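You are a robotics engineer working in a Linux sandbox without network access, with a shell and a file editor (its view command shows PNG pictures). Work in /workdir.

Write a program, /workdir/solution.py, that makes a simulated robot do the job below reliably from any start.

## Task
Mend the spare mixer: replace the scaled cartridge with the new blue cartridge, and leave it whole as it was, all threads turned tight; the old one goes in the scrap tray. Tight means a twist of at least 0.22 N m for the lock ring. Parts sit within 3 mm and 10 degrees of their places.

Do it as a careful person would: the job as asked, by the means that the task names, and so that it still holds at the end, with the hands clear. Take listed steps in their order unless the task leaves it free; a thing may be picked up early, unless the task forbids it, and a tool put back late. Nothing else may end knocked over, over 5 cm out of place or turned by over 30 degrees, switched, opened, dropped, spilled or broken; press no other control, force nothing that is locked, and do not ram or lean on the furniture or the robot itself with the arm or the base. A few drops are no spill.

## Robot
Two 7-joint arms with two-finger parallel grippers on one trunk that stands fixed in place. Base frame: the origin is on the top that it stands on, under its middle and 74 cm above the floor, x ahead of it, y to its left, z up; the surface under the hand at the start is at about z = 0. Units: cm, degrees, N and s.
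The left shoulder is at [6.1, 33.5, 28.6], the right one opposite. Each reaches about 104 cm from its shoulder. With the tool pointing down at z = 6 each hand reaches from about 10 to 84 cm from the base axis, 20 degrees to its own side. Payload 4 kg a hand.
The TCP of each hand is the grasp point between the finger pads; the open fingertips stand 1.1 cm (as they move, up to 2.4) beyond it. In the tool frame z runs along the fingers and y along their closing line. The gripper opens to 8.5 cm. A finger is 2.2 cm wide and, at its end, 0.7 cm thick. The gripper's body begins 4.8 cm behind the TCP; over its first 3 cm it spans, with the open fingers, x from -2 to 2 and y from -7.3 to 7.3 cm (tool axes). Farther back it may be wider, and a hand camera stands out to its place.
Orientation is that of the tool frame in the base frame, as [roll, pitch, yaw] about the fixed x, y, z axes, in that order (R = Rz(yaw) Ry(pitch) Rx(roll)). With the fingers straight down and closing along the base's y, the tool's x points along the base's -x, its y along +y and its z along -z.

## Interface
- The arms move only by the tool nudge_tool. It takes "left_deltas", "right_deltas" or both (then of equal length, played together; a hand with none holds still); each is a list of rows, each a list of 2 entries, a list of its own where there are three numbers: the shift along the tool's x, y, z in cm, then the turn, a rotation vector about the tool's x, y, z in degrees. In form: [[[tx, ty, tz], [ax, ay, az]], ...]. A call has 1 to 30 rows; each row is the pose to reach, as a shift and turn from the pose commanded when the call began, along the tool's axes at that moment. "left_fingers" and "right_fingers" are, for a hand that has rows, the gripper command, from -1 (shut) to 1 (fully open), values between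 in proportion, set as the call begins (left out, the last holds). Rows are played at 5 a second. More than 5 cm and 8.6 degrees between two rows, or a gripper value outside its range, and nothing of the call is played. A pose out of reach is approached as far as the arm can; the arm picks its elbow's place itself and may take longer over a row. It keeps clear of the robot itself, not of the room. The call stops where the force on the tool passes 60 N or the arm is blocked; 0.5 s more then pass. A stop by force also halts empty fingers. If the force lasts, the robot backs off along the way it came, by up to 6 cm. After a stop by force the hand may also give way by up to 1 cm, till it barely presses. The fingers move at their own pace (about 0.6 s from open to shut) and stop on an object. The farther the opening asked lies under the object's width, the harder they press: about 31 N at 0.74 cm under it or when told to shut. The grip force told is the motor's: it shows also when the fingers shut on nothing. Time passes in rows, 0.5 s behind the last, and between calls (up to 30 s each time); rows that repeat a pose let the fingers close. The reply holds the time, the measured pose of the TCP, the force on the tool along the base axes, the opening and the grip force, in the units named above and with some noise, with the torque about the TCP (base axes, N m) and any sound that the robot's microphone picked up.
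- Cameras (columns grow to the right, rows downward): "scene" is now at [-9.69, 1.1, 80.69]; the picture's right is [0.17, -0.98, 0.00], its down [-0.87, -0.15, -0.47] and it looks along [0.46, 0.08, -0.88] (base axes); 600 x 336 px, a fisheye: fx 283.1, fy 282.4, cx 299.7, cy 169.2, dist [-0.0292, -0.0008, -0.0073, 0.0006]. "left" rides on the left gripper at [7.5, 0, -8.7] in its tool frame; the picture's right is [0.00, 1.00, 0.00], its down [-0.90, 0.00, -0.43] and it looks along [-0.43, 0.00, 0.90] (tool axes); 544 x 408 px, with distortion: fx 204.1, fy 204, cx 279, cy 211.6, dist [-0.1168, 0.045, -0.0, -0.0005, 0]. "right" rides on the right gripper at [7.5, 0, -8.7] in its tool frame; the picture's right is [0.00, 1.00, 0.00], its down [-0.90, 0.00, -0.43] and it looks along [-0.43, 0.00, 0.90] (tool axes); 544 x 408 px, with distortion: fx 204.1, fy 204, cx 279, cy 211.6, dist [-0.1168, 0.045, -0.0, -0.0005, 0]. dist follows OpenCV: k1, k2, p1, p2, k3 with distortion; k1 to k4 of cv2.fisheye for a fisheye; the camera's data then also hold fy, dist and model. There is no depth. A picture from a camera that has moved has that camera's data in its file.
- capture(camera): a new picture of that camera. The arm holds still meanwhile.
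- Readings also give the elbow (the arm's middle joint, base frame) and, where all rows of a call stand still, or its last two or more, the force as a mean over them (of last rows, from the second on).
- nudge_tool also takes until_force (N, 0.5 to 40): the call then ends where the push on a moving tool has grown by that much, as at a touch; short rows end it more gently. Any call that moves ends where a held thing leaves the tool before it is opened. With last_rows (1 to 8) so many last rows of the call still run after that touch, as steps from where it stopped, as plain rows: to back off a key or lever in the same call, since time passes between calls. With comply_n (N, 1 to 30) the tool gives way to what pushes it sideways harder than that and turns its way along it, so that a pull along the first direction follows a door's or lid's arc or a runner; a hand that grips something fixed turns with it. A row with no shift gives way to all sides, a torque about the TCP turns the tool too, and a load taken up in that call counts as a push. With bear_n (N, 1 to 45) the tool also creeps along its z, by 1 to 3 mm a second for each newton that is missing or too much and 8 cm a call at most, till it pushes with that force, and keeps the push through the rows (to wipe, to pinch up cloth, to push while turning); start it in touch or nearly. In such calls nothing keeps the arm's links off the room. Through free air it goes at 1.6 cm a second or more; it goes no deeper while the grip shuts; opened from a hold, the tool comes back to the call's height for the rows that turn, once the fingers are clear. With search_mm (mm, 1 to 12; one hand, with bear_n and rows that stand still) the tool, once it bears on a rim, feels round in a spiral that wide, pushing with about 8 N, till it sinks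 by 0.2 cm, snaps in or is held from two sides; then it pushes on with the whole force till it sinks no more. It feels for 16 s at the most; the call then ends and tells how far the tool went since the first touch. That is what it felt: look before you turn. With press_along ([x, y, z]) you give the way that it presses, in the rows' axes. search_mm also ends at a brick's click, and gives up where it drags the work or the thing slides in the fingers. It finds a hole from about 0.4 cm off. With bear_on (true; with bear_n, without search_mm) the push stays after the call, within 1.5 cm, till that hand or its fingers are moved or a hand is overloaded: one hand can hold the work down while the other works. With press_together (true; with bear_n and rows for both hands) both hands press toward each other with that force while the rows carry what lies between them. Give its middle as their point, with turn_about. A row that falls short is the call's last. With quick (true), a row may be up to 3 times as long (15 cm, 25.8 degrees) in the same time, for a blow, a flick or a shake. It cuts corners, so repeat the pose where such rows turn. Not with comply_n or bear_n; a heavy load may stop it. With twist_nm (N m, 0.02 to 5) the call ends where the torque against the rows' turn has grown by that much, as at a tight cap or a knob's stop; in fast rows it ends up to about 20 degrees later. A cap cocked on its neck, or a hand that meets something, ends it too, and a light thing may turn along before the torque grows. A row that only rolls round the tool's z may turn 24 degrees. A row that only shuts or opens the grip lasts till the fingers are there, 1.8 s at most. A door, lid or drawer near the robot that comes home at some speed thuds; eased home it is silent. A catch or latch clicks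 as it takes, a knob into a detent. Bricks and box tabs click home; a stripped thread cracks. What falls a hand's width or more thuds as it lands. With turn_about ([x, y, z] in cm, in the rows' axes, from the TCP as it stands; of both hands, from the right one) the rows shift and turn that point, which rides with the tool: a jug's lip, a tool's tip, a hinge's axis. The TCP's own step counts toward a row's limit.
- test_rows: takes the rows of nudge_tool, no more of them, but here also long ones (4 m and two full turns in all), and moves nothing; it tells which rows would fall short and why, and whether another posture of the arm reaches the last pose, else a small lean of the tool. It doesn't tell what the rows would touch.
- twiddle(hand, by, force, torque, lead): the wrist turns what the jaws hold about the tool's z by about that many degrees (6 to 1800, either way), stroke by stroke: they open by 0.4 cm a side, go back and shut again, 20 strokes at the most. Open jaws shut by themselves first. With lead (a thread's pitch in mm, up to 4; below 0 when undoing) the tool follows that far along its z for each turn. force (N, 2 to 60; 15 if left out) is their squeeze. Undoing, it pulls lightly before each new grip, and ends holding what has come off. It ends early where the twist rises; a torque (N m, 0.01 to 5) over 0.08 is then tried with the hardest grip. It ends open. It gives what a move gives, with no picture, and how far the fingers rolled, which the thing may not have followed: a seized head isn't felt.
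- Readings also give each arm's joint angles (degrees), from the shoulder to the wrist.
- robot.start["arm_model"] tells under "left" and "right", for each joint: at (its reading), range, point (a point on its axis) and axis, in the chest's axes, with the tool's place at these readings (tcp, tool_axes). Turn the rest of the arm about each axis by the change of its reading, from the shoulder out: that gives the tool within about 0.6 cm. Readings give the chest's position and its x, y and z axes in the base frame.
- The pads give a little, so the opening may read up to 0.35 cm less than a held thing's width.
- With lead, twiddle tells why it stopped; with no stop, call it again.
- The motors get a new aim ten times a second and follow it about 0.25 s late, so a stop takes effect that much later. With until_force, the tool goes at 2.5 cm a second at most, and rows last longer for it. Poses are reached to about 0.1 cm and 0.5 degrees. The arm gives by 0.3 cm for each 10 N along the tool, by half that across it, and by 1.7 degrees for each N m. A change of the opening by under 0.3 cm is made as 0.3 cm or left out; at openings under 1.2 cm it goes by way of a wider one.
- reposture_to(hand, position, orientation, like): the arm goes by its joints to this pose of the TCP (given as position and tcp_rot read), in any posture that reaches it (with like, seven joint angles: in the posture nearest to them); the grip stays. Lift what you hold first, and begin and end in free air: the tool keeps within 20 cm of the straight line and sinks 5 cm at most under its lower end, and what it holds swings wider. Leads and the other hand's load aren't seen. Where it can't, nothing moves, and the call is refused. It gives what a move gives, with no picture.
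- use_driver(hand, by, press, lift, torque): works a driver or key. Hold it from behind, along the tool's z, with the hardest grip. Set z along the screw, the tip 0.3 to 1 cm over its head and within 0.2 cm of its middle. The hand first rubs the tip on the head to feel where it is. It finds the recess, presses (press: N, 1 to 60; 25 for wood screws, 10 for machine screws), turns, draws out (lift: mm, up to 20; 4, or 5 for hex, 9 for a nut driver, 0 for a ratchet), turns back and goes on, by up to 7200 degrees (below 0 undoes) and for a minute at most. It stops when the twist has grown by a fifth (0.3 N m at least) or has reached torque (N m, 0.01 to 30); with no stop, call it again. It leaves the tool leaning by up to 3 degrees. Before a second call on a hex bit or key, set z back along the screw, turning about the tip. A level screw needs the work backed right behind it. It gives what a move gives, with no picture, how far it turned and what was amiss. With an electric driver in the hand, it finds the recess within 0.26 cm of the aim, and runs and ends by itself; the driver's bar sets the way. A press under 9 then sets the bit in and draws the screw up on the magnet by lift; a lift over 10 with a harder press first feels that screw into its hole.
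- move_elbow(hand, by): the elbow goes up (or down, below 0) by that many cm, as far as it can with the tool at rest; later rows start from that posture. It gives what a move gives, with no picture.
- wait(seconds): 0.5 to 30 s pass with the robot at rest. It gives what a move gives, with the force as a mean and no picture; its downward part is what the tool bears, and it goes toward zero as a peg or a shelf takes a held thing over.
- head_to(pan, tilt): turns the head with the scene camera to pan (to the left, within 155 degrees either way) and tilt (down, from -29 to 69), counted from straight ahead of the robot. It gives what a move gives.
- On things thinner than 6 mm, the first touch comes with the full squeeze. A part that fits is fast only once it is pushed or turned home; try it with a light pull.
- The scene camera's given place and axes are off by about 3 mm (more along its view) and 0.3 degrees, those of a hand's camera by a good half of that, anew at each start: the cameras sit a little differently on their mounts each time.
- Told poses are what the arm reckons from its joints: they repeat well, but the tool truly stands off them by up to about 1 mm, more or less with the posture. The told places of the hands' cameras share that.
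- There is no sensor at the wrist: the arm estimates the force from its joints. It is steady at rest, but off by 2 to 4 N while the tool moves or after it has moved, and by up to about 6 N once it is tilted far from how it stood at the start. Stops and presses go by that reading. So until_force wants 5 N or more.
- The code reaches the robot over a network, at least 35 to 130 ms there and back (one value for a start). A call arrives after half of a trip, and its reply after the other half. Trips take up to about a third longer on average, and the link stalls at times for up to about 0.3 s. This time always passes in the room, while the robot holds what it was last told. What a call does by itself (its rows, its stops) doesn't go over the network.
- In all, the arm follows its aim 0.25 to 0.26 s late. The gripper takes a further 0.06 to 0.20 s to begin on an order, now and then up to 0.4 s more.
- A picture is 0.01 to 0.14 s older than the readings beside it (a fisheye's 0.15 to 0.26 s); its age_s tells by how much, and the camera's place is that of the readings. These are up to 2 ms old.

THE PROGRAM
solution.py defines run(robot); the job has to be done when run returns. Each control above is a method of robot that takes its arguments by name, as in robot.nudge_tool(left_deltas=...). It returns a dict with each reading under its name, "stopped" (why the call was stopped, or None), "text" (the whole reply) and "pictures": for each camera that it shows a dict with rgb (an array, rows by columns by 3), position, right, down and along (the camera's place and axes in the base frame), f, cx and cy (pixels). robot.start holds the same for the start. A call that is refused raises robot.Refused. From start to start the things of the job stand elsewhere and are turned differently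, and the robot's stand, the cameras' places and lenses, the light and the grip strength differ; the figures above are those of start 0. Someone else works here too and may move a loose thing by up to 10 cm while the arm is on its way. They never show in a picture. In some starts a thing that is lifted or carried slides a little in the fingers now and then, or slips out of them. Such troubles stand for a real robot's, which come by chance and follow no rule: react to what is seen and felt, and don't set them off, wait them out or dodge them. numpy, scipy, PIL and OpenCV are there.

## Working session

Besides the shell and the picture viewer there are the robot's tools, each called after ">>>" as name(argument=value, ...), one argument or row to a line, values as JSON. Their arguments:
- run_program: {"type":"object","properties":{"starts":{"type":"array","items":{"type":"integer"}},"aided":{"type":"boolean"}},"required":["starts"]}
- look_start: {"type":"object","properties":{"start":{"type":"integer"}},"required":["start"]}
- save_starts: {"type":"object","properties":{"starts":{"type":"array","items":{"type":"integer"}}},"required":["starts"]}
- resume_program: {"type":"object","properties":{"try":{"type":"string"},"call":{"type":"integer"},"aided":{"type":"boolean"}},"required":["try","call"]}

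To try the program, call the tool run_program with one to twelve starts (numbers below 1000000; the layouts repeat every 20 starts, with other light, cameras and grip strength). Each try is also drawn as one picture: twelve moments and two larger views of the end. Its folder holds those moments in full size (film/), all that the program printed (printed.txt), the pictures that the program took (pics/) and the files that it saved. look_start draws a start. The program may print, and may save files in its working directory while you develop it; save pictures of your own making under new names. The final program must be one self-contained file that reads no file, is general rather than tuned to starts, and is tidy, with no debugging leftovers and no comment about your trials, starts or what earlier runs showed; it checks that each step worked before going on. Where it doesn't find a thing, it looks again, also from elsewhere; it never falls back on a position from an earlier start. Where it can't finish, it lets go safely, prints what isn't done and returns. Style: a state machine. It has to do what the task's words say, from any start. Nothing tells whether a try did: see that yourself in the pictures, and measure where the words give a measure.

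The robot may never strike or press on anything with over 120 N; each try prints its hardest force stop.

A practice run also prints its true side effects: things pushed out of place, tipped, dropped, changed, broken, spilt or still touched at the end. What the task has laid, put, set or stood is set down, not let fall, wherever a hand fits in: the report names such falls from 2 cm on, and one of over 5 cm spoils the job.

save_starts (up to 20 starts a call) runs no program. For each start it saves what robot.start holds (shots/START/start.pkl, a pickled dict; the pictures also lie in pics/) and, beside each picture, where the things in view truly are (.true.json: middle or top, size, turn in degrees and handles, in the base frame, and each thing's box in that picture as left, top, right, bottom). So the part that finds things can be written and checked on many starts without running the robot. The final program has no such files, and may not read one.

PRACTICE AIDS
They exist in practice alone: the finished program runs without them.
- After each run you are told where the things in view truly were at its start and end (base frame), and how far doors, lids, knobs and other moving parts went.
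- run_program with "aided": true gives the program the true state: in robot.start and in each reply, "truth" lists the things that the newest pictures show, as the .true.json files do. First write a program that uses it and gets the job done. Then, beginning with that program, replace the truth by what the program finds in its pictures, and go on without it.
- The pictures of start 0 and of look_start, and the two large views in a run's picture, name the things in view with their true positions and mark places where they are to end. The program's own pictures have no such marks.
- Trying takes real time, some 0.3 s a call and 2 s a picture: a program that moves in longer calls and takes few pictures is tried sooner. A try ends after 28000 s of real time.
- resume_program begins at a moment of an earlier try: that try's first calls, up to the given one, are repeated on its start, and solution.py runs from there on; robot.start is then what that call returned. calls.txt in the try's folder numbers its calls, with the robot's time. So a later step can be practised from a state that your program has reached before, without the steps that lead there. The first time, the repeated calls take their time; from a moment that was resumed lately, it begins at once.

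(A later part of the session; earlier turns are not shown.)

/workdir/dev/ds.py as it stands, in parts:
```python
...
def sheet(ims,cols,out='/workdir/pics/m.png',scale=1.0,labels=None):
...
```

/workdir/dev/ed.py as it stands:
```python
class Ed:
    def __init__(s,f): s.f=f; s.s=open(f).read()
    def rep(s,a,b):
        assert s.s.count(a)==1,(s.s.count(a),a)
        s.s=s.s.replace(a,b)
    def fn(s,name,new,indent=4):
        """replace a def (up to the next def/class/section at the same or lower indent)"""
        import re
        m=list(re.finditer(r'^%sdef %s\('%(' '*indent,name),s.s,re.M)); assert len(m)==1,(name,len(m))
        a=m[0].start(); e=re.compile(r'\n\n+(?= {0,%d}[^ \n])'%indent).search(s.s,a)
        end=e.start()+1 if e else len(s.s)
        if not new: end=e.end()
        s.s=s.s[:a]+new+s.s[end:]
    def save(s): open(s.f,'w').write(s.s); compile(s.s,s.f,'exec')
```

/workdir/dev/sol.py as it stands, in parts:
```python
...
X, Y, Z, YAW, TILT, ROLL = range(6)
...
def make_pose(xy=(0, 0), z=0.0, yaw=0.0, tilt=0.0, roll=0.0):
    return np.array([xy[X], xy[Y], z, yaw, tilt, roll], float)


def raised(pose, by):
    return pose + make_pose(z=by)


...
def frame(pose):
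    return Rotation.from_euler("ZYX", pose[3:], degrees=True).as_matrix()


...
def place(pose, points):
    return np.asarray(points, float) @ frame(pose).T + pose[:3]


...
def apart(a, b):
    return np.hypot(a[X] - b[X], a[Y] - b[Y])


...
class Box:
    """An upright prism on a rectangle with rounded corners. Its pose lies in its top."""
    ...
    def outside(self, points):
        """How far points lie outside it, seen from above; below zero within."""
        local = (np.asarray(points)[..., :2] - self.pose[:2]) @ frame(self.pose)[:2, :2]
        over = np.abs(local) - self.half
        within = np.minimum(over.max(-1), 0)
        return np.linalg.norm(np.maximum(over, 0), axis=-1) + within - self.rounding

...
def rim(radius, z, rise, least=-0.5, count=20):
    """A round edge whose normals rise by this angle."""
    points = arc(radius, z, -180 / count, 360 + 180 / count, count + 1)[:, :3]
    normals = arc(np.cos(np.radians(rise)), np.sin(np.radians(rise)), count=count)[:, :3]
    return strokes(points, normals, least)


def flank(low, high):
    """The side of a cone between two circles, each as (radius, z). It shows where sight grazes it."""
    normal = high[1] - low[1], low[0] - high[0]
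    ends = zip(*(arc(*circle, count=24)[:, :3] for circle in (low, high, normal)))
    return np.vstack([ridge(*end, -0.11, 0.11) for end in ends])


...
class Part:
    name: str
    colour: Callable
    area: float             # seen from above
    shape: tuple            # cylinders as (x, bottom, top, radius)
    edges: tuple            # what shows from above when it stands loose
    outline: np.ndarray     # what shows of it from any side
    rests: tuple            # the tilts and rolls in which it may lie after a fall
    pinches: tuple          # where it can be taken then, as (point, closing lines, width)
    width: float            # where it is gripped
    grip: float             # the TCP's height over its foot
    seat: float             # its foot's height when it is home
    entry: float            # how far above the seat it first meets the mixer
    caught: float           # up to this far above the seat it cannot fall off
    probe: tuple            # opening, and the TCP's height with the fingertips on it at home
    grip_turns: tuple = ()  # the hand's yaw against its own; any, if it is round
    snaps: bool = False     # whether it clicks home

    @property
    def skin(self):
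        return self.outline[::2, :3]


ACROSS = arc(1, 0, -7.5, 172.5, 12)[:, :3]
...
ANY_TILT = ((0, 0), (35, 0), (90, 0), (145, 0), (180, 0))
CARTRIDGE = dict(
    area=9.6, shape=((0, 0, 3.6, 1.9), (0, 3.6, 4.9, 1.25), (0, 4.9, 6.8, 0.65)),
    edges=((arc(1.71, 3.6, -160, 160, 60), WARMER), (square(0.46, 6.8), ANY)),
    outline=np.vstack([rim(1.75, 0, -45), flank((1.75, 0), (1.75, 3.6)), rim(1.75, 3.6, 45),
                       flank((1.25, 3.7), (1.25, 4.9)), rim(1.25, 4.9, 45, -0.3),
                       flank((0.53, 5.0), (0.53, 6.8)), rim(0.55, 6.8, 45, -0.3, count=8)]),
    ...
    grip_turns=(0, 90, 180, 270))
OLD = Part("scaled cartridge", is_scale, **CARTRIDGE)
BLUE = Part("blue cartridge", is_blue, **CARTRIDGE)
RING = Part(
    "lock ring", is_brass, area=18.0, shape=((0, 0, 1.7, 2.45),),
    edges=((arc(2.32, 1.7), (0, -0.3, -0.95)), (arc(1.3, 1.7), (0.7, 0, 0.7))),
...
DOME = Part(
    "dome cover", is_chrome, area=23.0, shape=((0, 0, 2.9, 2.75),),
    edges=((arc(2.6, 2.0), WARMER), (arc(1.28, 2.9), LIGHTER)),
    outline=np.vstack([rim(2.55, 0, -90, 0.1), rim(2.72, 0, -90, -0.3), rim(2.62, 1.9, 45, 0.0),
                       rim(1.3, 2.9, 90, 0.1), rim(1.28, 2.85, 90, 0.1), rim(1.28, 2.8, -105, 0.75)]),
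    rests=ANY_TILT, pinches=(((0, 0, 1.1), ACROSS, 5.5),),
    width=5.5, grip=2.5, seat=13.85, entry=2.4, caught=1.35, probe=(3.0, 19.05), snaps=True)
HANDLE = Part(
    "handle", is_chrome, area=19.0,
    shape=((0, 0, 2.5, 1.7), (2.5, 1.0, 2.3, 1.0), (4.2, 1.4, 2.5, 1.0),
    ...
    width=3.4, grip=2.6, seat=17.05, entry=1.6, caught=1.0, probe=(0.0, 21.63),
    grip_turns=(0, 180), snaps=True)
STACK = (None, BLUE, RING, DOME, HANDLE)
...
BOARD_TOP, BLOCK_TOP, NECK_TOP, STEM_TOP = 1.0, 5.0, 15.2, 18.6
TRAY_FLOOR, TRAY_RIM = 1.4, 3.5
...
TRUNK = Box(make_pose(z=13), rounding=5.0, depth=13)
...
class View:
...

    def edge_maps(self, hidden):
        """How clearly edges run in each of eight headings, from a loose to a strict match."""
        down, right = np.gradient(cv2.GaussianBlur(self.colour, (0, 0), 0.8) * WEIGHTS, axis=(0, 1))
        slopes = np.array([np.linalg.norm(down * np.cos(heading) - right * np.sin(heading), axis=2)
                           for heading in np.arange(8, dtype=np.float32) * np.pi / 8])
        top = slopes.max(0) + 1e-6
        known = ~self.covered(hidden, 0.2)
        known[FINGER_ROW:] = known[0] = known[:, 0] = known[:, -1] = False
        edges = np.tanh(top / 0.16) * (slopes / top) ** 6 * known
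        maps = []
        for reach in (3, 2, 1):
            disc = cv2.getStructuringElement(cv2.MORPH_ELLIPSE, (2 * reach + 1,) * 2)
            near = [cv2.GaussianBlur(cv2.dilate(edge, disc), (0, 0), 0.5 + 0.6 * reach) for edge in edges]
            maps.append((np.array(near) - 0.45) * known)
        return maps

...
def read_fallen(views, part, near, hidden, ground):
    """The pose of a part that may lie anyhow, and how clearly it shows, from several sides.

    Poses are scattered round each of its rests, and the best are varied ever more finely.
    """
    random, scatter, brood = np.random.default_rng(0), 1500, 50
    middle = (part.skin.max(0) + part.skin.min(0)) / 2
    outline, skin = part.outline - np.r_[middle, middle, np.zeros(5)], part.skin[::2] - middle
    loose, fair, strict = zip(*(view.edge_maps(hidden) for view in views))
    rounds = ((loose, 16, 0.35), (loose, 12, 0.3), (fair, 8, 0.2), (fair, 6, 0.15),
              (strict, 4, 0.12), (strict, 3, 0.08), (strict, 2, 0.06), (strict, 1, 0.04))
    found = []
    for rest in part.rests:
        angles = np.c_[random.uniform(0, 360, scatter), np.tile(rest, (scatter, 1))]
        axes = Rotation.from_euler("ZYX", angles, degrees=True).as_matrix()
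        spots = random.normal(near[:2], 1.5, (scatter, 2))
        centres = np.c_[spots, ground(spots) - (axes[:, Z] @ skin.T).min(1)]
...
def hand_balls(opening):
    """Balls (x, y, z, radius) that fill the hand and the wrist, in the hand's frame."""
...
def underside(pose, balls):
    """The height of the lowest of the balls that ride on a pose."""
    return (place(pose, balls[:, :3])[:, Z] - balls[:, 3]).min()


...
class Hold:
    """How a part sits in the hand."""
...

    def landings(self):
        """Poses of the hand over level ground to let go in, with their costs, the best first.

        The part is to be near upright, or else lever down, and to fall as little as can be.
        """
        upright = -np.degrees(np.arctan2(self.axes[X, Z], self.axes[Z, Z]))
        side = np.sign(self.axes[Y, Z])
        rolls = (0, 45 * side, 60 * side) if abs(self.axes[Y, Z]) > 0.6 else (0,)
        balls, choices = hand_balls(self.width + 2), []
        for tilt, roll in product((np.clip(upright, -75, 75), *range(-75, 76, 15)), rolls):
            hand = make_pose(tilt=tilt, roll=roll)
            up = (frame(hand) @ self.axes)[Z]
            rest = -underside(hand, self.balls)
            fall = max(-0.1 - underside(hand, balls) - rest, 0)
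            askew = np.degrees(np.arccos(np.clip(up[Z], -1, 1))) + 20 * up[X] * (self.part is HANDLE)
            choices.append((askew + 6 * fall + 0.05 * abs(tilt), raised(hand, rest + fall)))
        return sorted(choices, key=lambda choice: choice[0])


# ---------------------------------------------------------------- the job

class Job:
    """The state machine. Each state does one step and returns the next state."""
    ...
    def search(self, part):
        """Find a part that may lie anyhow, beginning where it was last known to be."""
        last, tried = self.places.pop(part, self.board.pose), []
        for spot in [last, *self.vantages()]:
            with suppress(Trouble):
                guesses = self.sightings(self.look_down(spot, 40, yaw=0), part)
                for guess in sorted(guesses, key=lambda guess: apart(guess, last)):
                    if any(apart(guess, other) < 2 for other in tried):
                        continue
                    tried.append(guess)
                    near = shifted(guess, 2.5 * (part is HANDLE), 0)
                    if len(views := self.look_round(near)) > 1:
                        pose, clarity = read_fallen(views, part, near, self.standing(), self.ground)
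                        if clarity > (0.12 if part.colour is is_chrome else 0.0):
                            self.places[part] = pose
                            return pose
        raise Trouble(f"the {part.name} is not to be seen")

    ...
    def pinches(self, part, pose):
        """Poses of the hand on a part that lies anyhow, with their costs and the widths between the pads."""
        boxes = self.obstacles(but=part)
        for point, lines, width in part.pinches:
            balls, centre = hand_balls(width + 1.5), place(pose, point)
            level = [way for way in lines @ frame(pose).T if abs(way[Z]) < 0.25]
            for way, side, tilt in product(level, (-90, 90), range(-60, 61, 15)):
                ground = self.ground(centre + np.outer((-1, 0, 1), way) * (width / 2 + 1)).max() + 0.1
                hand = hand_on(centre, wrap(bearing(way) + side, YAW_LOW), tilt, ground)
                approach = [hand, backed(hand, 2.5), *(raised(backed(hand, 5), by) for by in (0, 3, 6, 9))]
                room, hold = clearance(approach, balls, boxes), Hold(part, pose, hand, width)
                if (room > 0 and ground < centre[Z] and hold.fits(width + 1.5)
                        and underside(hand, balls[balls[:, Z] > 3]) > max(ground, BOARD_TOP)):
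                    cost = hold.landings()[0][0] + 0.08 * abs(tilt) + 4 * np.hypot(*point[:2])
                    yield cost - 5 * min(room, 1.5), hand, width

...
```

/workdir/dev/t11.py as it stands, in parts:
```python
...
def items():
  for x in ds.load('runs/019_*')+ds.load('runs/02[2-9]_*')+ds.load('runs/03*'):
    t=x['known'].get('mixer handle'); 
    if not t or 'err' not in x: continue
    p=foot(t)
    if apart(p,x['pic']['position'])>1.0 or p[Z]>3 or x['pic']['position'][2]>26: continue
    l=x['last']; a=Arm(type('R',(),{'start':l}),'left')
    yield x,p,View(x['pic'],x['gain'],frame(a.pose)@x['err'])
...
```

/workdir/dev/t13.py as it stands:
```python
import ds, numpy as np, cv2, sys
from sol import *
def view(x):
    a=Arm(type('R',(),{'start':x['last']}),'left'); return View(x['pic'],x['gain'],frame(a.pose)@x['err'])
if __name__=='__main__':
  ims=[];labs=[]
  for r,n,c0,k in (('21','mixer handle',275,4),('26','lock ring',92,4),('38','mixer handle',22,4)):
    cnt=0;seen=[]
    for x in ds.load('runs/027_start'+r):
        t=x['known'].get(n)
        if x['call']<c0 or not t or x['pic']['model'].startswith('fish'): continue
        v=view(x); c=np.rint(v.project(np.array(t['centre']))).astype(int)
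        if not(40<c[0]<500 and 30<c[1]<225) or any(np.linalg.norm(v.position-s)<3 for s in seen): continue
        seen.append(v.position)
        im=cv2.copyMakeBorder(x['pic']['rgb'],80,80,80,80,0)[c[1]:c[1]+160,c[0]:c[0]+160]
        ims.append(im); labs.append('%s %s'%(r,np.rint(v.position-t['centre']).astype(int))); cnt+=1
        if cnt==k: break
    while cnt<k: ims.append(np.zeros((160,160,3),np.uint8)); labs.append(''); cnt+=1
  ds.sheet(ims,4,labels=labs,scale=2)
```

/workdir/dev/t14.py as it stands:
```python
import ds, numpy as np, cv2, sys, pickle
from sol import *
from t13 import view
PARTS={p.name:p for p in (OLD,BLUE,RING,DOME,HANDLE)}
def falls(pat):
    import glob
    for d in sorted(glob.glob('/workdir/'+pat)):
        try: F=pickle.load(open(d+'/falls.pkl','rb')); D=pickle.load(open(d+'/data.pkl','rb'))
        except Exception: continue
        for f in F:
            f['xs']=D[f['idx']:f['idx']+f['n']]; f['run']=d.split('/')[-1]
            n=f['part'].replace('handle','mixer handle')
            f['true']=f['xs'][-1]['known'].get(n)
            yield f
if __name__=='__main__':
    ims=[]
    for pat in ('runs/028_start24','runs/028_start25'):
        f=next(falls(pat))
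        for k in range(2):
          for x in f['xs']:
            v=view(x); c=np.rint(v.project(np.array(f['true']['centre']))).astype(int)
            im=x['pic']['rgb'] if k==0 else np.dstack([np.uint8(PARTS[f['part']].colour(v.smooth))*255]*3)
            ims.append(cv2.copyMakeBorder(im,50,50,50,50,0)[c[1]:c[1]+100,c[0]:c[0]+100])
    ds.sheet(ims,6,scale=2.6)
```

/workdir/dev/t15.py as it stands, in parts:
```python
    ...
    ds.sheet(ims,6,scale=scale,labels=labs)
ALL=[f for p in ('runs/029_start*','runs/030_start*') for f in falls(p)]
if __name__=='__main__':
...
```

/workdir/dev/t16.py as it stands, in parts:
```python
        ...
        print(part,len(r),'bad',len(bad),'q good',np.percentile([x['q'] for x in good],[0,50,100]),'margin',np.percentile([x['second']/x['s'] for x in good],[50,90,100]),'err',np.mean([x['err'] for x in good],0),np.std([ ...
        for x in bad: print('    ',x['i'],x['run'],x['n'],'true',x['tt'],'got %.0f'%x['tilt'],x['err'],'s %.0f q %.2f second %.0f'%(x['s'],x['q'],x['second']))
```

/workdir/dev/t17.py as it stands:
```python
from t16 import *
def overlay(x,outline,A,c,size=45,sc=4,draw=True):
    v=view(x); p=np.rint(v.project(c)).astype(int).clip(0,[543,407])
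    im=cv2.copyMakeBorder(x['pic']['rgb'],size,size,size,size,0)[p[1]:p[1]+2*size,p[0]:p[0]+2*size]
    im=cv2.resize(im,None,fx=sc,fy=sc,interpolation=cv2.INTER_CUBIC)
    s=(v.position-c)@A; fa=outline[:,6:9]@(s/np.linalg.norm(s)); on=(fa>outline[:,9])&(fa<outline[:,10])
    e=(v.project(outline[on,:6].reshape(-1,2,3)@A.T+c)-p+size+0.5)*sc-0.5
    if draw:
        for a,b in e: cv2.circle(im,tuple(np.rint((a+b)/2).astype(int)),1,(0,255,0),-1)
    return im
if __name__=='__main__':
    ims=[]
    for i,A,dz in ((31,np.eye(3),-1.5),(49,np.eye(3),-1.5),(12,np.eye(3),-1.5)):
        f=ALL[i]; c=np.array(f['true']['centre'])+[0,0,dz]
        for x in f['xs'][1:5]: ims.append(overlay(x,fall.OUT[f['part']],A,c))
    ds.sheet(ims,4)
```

View /workdir/pics/m.png

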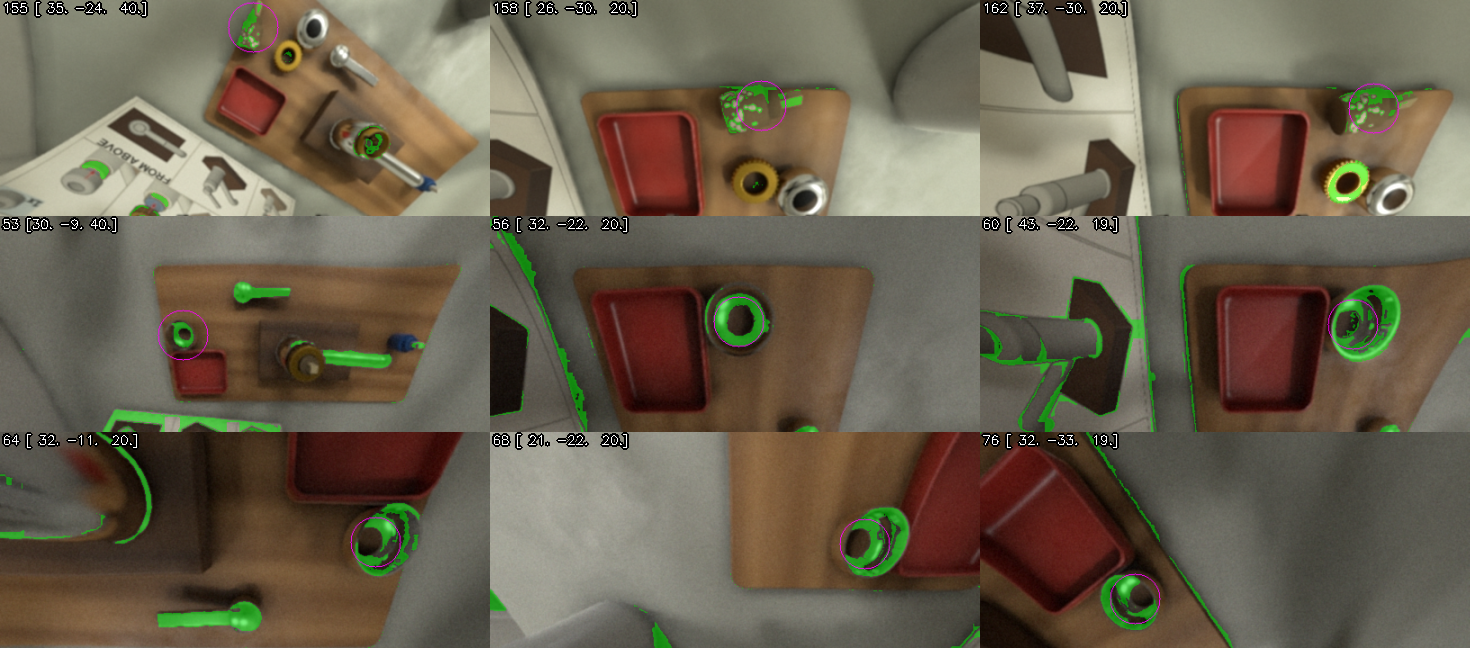

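```bash
cd /workdir/dev && export OMP_NUM_THREADS=1 OPENBLAS_NUM_THREADS=1; cat > e7.py <<'EOF'
from ed import Ed
e=Ed('sol.py')
e.rep('''    area: float             # seen from above
''','''    contrast: float         # how strong its edges are in a picture
    area: float             # seen from above
''')
e.rep('is_scale, **CARTRIDGE','is_scale, contrast=0.08, **CARTRIDGE')
e.rep('is_blue, **CARTRIDGE','is_blue, contrast=0.11, **CARTRIDGE')
e.rep('is_brass, area=18.0','is_brass, contrast=0.16, area=18.0')
e.rep('is_chrome, area=23.0','is_chrome, contrast=0.16, area=23.0')
e.rep('is_chrome, area=19.0','is_chrome, contrast=0.14, area=19.0')
e.rep('def edge_maps(self, hidden):','def edge_maps(self, hidden, contrast):')
e.rep('np.tanh(top / 0.16)','np.tanh(top / contrast)')
e.rep('view.edge_maps(hidden)','view.edge_maps(hidden, part.contrast)')
e.rep("clarity > (0.12 if part.colour is is_chrome else 0.0)","clarity > 0.11")
e.save()
EOF
python e7.py; cat > t21.py <<'EOF'
from t14 import *
import sol, time, dataclasses
from multiprocessing import Pool
def mkground(f):
    m=f['mixer']; block=Box(make_pose(place(m,(3.3,0,0)),BLOCK_TOP,m[YAW]),(9.3,5.5)); tops={BLOCK_TOP:block,TRAY_FLOOR:Box(**f['tray']),BOARD_TOP:Box(**f['board'])}
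    return lambda xy,inset=0: np.select([b.outside(xy)<-inset for b in tops.values()],list(tops))
def cases(pats=('runs/029_start*','runs/030_start*','runs/03[1-9]_start*')):
    out=[]
    for p in pats:
        seen={}
        for f in falls(p):
            t=f['true']
            if 'kind' in f:
                f['xs']=f['xs'][1:]; f['near']=np.array(t['centre'])+np.random.default_rng(len(out)).normal(0,.8,3)
                f['hidden'].append(vars(TRUNK))
            f['real']=apart(f['near'],t['centre'])<5
            key=(f['run'],f['part'],tuple(np.round(t['centre'])),f['real']); seen[key]=seen.get(key,0)+1
            if len(f['xs'])>1 and seen[key]<=2: out.append(f)
    return out
C=cases()
def one(i):
    f=C[i]; t=f['true']; part=PARTS[f['part']]
    pose,q=sol.read_fallen([view(x) for x in f['xs']],part,f['near'],[Box(**b) for b in f['hidden']],mkground(f))
    mid=(part.outline[:,:3].max(0)+part.outline[:,:3].min(0))/2
    return dict(i=i,part=f['part'],run=f['run'],real=f['real'],tt=t['tilt'],tilt=np.degrees(np.arccos(frame(pose)[2,2])),err=place(pose,mid)-t['centre'],q=q,n=len(f['xs']),pose=pose)
def report(only='',sel=lambda f:True):
    np.set_printoptions(precision=2,suppress=True,linewidth=200)
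    with Pool() as p: R=p.map(one,[i for i,f in enumerate(C) if sel(f) and any(o in f['part'] for o in only.split(','))],1)
    for part in PARTS:
        r=[x for x in R if x['part']==part and x['real']]
        if not r: continue
        for x in r: x['bad']=abs(x['tt']-x['tilt'])>10 or np.linalg.norm(x['err'])>0.7
        good=[x for x in r if not x['bad']]
        print(part,len(r),'q low',[(x['i'],x['tt'],round(float(x['q']),2)) for x in sorted(good,key=lambda x:x['q'])[:4]],'med %.2f'%np.median([x['q'] for x in good]),'tilt err',np.percentile([abs(x['tt']-x['tilt']) for x in good],[50,90,100]),'false',np.sort([x['q'] for x in R if x['part']==part and not x['real']])[-3:])
        for x in r:
            if x['bad']: print('    ',x['i'],x['run'],x['n'],'true',x['tt'],'got %.0f'%x['tilt'],x['err'],'q %.2f'%x['q'])
    return R
if __name__=='__main__': report(*sys.argv[1:])
EOF
python t21.py; python - <<'EOF'
from t21 import *
from t17 import overlay
i=[i for i,f in enumerate(C) if f['run']=='031_start11' and f['true']['tilt']<100 and f['real']][0]
r=one(i); print(r); f=C[i]
ds.sheet([overlay(x,DOME.outline-np.r_[0,0,1.45,0,0,1.45,np.zeros(5)],frame(r['pose']),place(r['pose'],(0,0,1.45)),size=50,sc=3) for x in f['xs']],5)
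EOF
```

```text
scaled cartridge 13 q low [(90, 90, 0.17), (89, 90, 0.18), (41, 0, 0.19), (5, 145, 0.19)] med 0.24 tilt err [0.79 1.16 1.66] false []
blue cartridge 13 q low [(53, 90, 0.12), (35, 90, 0.17), (6, 0, 0.18), (66, 90, 0.19)] med 0.27 tilt err [0.55 1.24 1.41] false []
lock ring 19 q low [(73, 0, 0.19), (88, 0, 0.23), (19, 0, 0.3), (63, 0, 0.31)] med 0.35 tilt err [1.41 4.16 5.01] false []
dome cover 24 q low [(87, 90, 0.05), (85, 90, 0.06), (12, 0, 0.16), (2, 180, 0.17)] med 0.34 tilt err [1.89 4.02 6.8 ] false [-0.02]
handle 21 q low [(48, 180, 0.15), (0, 19, 0.15), (70, 176, 0.17), (67, 169, 0.21)] med 0.32 tilt err [1.08 2.02 5.85] false []
{'i': 85, 'part': 'dome cover', 'run': '031_start11', 'real': np.True_, 'tt': 90, 'tilt': np.float64(90.14609983218665), 'err': array([-0.09513204, -0.05615363,  0.05299733]), 'q': np.float64(0.05872792363036653), 'n': 5, 'pose': array([ 24.67571763, -18.9028276 ,   3.85669471, 209.24009146,
        81.25267465, -90.96073885])}
```

View /workdir/pics/m.png

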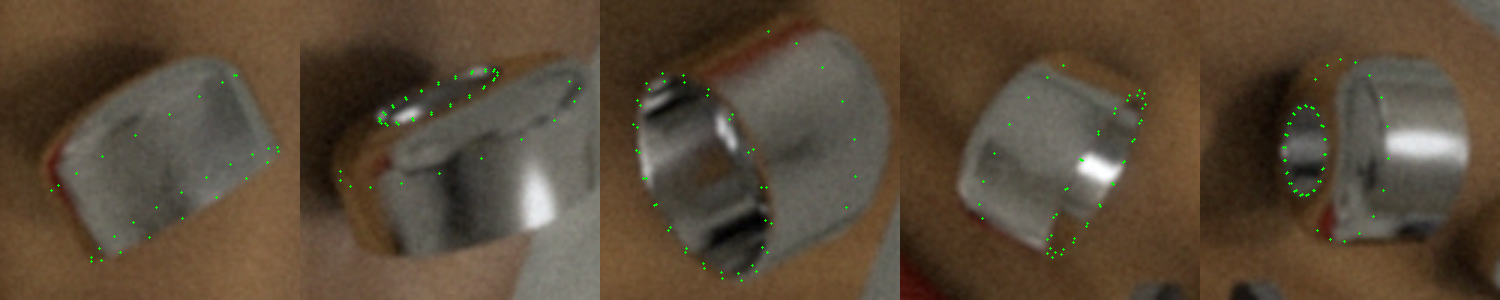

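```bash
cd /workdir/dev && export OMP_NUM_THREADS=1 OPENBLAS_NUM_THREADS=1; cat > e8.py <<'EOF'
from ed import Ed
e=Ed('sol.py')
a=e.s.index('    outline=np.vstack([rim(2.55, 0, -90'); b=e.s.index('    rests=ANY_TILT, pinches=(((0, 0, 1.1), ACROSS, 5.5)')
e.s=e.s[:a]+'''    outline=np.vstack([rim(2.55, 0, -90, 0.1), rim(2.72, 0, -45, 0.0), rim(2.62, 1.9, 75, 0.5),
                       flank((2.45, 2.3), (1.9, 2.8)), rim(1.3, 2.9, 90, 0.1),
                       rim(1.28, 2.85, 90, 0.1), rim(1.28, 2.8, -105, 0.75)]),
'''+e.s[b:]
e.save()
EOF
python e8.py; python t21.py dome
```

```text
dome cover 24 q low [(87, 90, 0.14), (85, 90, 0.15), (2, 180, 0.16), (12, 0, 0.16)] med 0.34 tilt err [1.88 4.02 5.72] false [-0.]
```

```bash
cd /workdir/dev && cat > e9.py <<'EOF'
from ed import Ed
e=Ed('sol.py')
e.rep('''    snaps: bool = False     # whether it clicks home
''','''    snaps: bool = False     # whether it clicks home
    steady: float = 30.0    # let go at up to this lean, it settles upright
''')
e.rep("grip_turns=(0, 180), snaps=True)","grip_turns=(0, 180), snaps=True, steady=60.0)")
e.fn('landings','''    def landings(self):
        """Poses of the hand over level ground to let go in, with their costs, the best first.

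        The part is to settle upright, or else to lie square on its side, and hardly to fall.
        """
        upright = -np.degrees(np.arctan2(self.axes[X, Z], self.axes[Z, Z]))
        tilts = [tilt for tilt in (upright, upright - 90, upright + 90) if abs(tilt) < 80]
        side = np.sign(self.axes[Y, Z])
        rolls = (0, 45 * side, 60 * side) if abs(self.axes[Y, Z]) > 0.6 else (0,)
        balls, choices = hand_balls(self.width + 2), []
        for tilt, roll in product((*tilts, *range(-80, 81, 10)), rolls):
            hand = make_pose(tilt=tilt, roll=roll)
            lean = np.degrees(np.arccos(np.clip((frame(hand) @ self.axes)[Z, Z], -1, 1)))
            rest = -underside(hand, self.balls)
            fall = max(-0.1 - underside(hand, balls) - rest, 0)
            middle = place(hand, self.balls[:, :3].mean(0))[Z] + rest
            cost = lean if lean < self.part.steady else 100 + 3 * abs(lean - 90)
            choices.append((cost + 20 * fall + 4 * middle + 0.05 * abs(tilt), raised(hand, rest + fall)))
        return sorted(choices, key=lambda choice: choice[0])
''')
e.rep("product(level, (-90, 90), range(-60, 61, 15))","product(level, (-90, 90), (*range(-60, 61, 15), -68, 68))")
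e.save()
EOF
python e9.py; cat > t22.py <<'EOF'
from t21 import *
import time
class R: 
    start={'left_position':[30,0,25],'left_tcp_rot':[180,0,-90],'left_opening':8.5}
def mkjob(f):
    j=Job(R); j.mixer=f['mixer']; j.board=Box(**f['board']); j.tray=Box(**f['tray']); j.top=PARTS.get(f['top'])
    j.places={PARTS[k]:v for k,v in f['places'].items() if k!=f['part']}
    return j
def plan(i):
    r=one(i); f=C[i]; j=mkjob(f); part=PARTS[f['part']]; t0=time.process_time()
    ch=sorted(j.pinches(part,r['pose']),key=lambda c:c[0]); dt=time.process_time()-t0
    s='%d %s %s t%d %s n=%d %.1fs'%(i,f['run'][2:],f['part'][:6],r['tt'],np.rint(np.array(f['true']['centre'][:2])-f['mixer'][:2]),len(ch),dt)
    if ch:
        c,hand,w=ch[0]; h=Hold(part,r['pose'],hand,w); cost,l=h.landings()[0]
        s+=' cost %.0f pick yaw %.0f tilt %.0f w %.1f -> tilt %.0f roll %.0f lean %.0f fall %.1f'%(c,hand[YAW],hand[TILT],w,l[TILT],l[ROLL],np.degrees(np.arccos((frame(l)@h.axes)[2,2])),underside(l,h.balls))
    return s
if __name__=='__main__':
    with Pool() as p:
        for s in p.map(plan,[i for i,f in enumerate(C) if f['real'] and (f['true']['tilt']>25 or f['part']=='scaled cartridge')],1): print(s)
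EOF
export OMP_NUM_THREADS=1 OPENBLAS_NUM_THREADS=1; python t22.py
```

```text
2 9_start0 dome c t180 [-24. -15.] n=165 0.6s cost 108 pick yaw 84 tilt -30 w 5.5 -> tilt 60 roll 0 lean 90 fall 0.0
5 9_start0 scaled t145 [  2. -14.] n=46 0.2s cost 32 pick yaw 85 tilt -60 w 3.5 -> tilt 70 roll 0 lean 16 fall 0.0
13 0_start10 lock r t180 [-14.  -4.] n=128 0.6s cost 107 pick yaw 151 tilt -30 w 4.9 -> tilt 59 roll 0 lean 90 fall 0.0
14 0_start10 scaled t0 [  5. -18.] n=145 0.6s cost 5 pick yaw 179 tilt 0 w 3.5 -> tilt -1 roll 0 lean 0 fall 0.0
18 0_start11 dome c t180 [-12. -10.] n=157 0.6s cost 108 pick yaw -26 tilt -30 w 5.5 -> tilt 59 roll 0 lean 90 fall 0.0
20 0_start11 lock r t180 [ -2. -13.] n=29 0.5s cost 112 pick yaw -35 tilt -30 w 4.9 -> tilt 57 roll 0 lean 90 fall 0.0
21 0_start11 scaled t90 [-12. -22.] n=42 0.2s cost 10 pick yaw 206 tilt -30 w 3.5 -> tilt 59 roll 0 lean 0 fall 0.0
26 0_start12 dome c t180 [-5. 26.] n=35 0.4s cost 110 pick yaw 67 tilt -30 w 5.5 -> tilt 61 roll 0 lean 90 fall 0.0
28 0_start12 scaled t55 [ 3. -8.] n=13 0.1s cost 18 pick yaw 86 tilt 0 w 3.5 -> tilt -50 roll 0 lean 6 fall 0.0
29 0_start12 blue c t68 [-15.  -6.] n=24 0.1s cost 8 pick yaw 193 tilt 0 w 3.5 -> tilt 68 roll 0 lean 0 fall 0.0
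34 0_start13 scaled t0 [  5. -18.] n=154 0.6s cost 4 pick yaw -29 tilt 0 w 3.5 -> tilt -0 roll 0 lean 0 fall 0.0
35 0_start13 blue c t90 [-10.   6.] n=18 0.1s cost 16 pick yaw 42 tilt -30 w 3.5 -> tilt 59 roll 0 lean 0 fall 0.0
40 0_start2 lock r t90 [-7. -6.] n=16 0.1s cost 106 pick yaw 20 tilt -15 w 4.9 -> tilt -15 roll 0 lean 90 fall 0.0
41 0_start2 scaled t0 [ 2. -9.] n=37 0.4s cost 6 pick yaw 75 tilt 0 w 3.5 -> tilt 0 roll 0 lean 0 fall 0.0
42 0_start2 blue c t90 [-2. 25.] n=28 0.2s cost 29 pick yaw 74 tilt 0 w 3.5 -> tilt 70 roll 0 lean 20 fall 0.0
45 0_start3 lock r t165 [-17. -13.] n=172 0.6s cost 106 pick yaw 182 tilt -15 w 4.9 -> tilt 64 roll 0 lean 90 fall 0.0
46 0_start3 scaled t0 [ 4. -9.] n=32 0.4s cost 7 pick yaw 89 tilt -15 w 3.5 -> tilt -14 roll 0 lean 0 fall 0.0
47 0_start3 blue c t90 [ 8. 34.] n=25 0.1s cost 28 pick yaw 256 tilt 0 w 3.5 -> tilt 70 roll 0 lean 19 fall 0.0
48 0_start4 handle t180 [-15. -18.] n=96 0.4s cost 78 pick yaw 255 tilt -45 w 3.4 -> tilt 80 roll 0 lean 56 fall 0.0
50 0_start4 dome c t180 [ -3. -14.] n=58 0.4s cost 109 pick yaw -7 tilt -30 w 5.5 -> tilt 59 roll 0 lean 90 fall 0.0
51 0_start4 lock r t165 [-17. -11.] n=65 0.5s cost 106 pick yaw 170 tilt -15 w 4.9 -> tilt 63 roll 0 lean 90 fall 0.0
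52 0_start4 scaled t0 [  5. -18.] n=145 0.6s cost 4 pick yaw -13 tilt 0 w 3.5 -> tilt 1 roll 0 lean 0 fall 0.0
53 0_start4 blue c t90 [-26.  11.] n=4 0.1s cost 106 pick yaw 234 tilt -30 w 6.8 -> tilt 60 roll 0 lean 90 fall 0.0
57 0_start5 dome c t139 [-7. 24.] n=39 0.1s cost 84 pick yaw 155 tilt -30 w 5.5 -> tilt 80 roll 0 lean 30 fall 1.9
60 0_start5 blue c t90 [ 5. 26.] n=33 0.2s cost 15 pick yaw 295 tilt -30 w 3.5 -> tilt 60 roll 0 lean 0 fall 0.0
62 0_start6 dome c t180 [-12. -10.] n=161 0.5s cost 108 pick yaw 149 tilt -30 w 5.5 -> tilt 61 roll 0 lean 90 fall 0.0
65 0_start6 scaled t0 [  5. -19.] n=154 0.6s cost 5 pick yaw -29 tilt 0 w 3.5 -> tilt -2 roll 0 lean 0 fall 0.0
66 0_start6 blue c t90 [-9. 12.] n=16 0.1s cost 16 pick yaw -42 tilt -30 w 3.5 -> tilt 60 roll 0 lean 0 fall 0.0
67 0_start7 handle t169 [-17.   4.] n=85 0.4s cost 69 pick yaw 244 tilt -45 w 3.4 -> tilt 70 roll 0 lean 55 fall 0.2
68 0_start7 dome c t180 [-13. -10.] n=161 0.6s cost 108 pick yaw 314 tilt -30 w 5.5 -> tilt 60 roll 0 lean 90 fall 0.0
70 0_start8 handle t176 [-19.  -3.] n=43 0.3s cost 76 pick yaw 238 tilt -45 w 1.5 -> tilt 80 roll 0 lean 50 fall 0.0
72 0_start8 dome c t180 [ -4. -16.] n=65 0.5s cost 109 pick yaw 180 tilt -30 w 5.5 -> tilt 60 roll 0 lean 90 fall 0.0
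74 0_start8 scaled t0 [  4. -16.] n=57 0.5s cost 11 pick yaw 302 tilt 0 w 3.5 -> tilt -1 roll 0 lean 0 fall 0.0
76 0_start9 handle t90 [-8. -7.] n=12 0.1s cost 41 pick yaw 93 tilt -30 w 2.5 -> tilt 10 roll 60 lean 36 fall 0.0
78 0_start9 dome c t180 [-6. 20.] n=44 0.4s cost 108 pick yaw 47 tilt -30 w 5.5 -> tilt 60 roll 0 lean 90 fall 0.0
80 0_start9 lock r t180 [-17. -24.] n=118 0.6s cost 107 pick yaw 206 tilt -30 w 4.9 -> tilt 59 roll 0 lean 90 fall 0.0
81 0_start9 scaled t0 [ 2. -9.] n=28 0.5s cost 6 pick yaw 89 tilt -15 w 3.5 -> tilt -16 roll 0 lean 0 fall 0.0
82 0_start9 blue c t90 [-23.  10.] n=4 0.1s cost 56 pick yaw 215 tilt -30 w 6.8 -> tilt 0 roll -60 lean 29 fall 0.9
83 1_start11 dome c t180 [ -3. -21.] n=56 0.5s cost 109 pick yaw 8 tilt -30 w 5.5 -> tilt 59 roll 0 lean 90 fall 0.0
84 1_start11 dome c t180 [-8. 24.] n=96 0.5s cost 108 pick yaw 20 tilt -30 w 5.5 -> tilt 59 roll 0 lean 90 fall 0.0
85 1_start11 dome c t90 [-10. -19.] n=32 0.1s cost 7 pick yaw 299 tilt 45 w 5.5 -> tilt -46 roll 0 lean 0 fall 0.0
87 1_start11 dome c t90 [-10. -19.] n=32 0.1s cost 6 pick yaw 301 tilt 45 w 5.5 -> tilt -42 roll 0 lean 0 fall 0.0
89 1_start4 scaled t90 [ -6. -24.] n=38 0.2s cost 11 pick yaw 14 tilt -30 w 3.5 -> tilt 61 roll 0 lean 0 fall 0.0
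90 1_start4 scaled t90 [ -6. -24.] n=38 0.2s cost 12 pick yaw 15 tilt -30 w 3.5 -> tilt 61 roll 0 lean 0 fall 0.0
```

```bash
cd /workdir; ls; ls dev; wc -l dev/sol.py; ls runs | tail -5
```

```text
dev
pics
runs
shots
solution.py
start0
a1.py
a2.py
cal.pkl
cam.py
ds.py
e1.py
e10.py
e11.py
e12.py
e13.py
e2.py
e3.py
e4.py
e5.py
e6.py
e7.py
e8.py
e9.py
ed.py
fall.py
gain.pkl
kin.py
lib.py
m.sh
mod.py
mont.py
prep_drop.py
prep_inject.py
prep_truth.py
see.py
sm.py
sol.py
sol_v1.py
sol_v2.py
sol_v3pre.py
sr.py
t1.py
t10.py
t11.py
t12.py
t13.py
t14.py
t15.py
t16.pkl
t16.py
t17.py
t18.py
t19.py
t2.py
t20.py
t21.py
t22.py
t3.py
t4.py
t5.py
t6.py
t7.py
t8.py
t9.py
tol.py
v1.py
wrap.py
1404 dev/sol.py
030_start7
030_start8
030_start9
031_start11
031_start4
```

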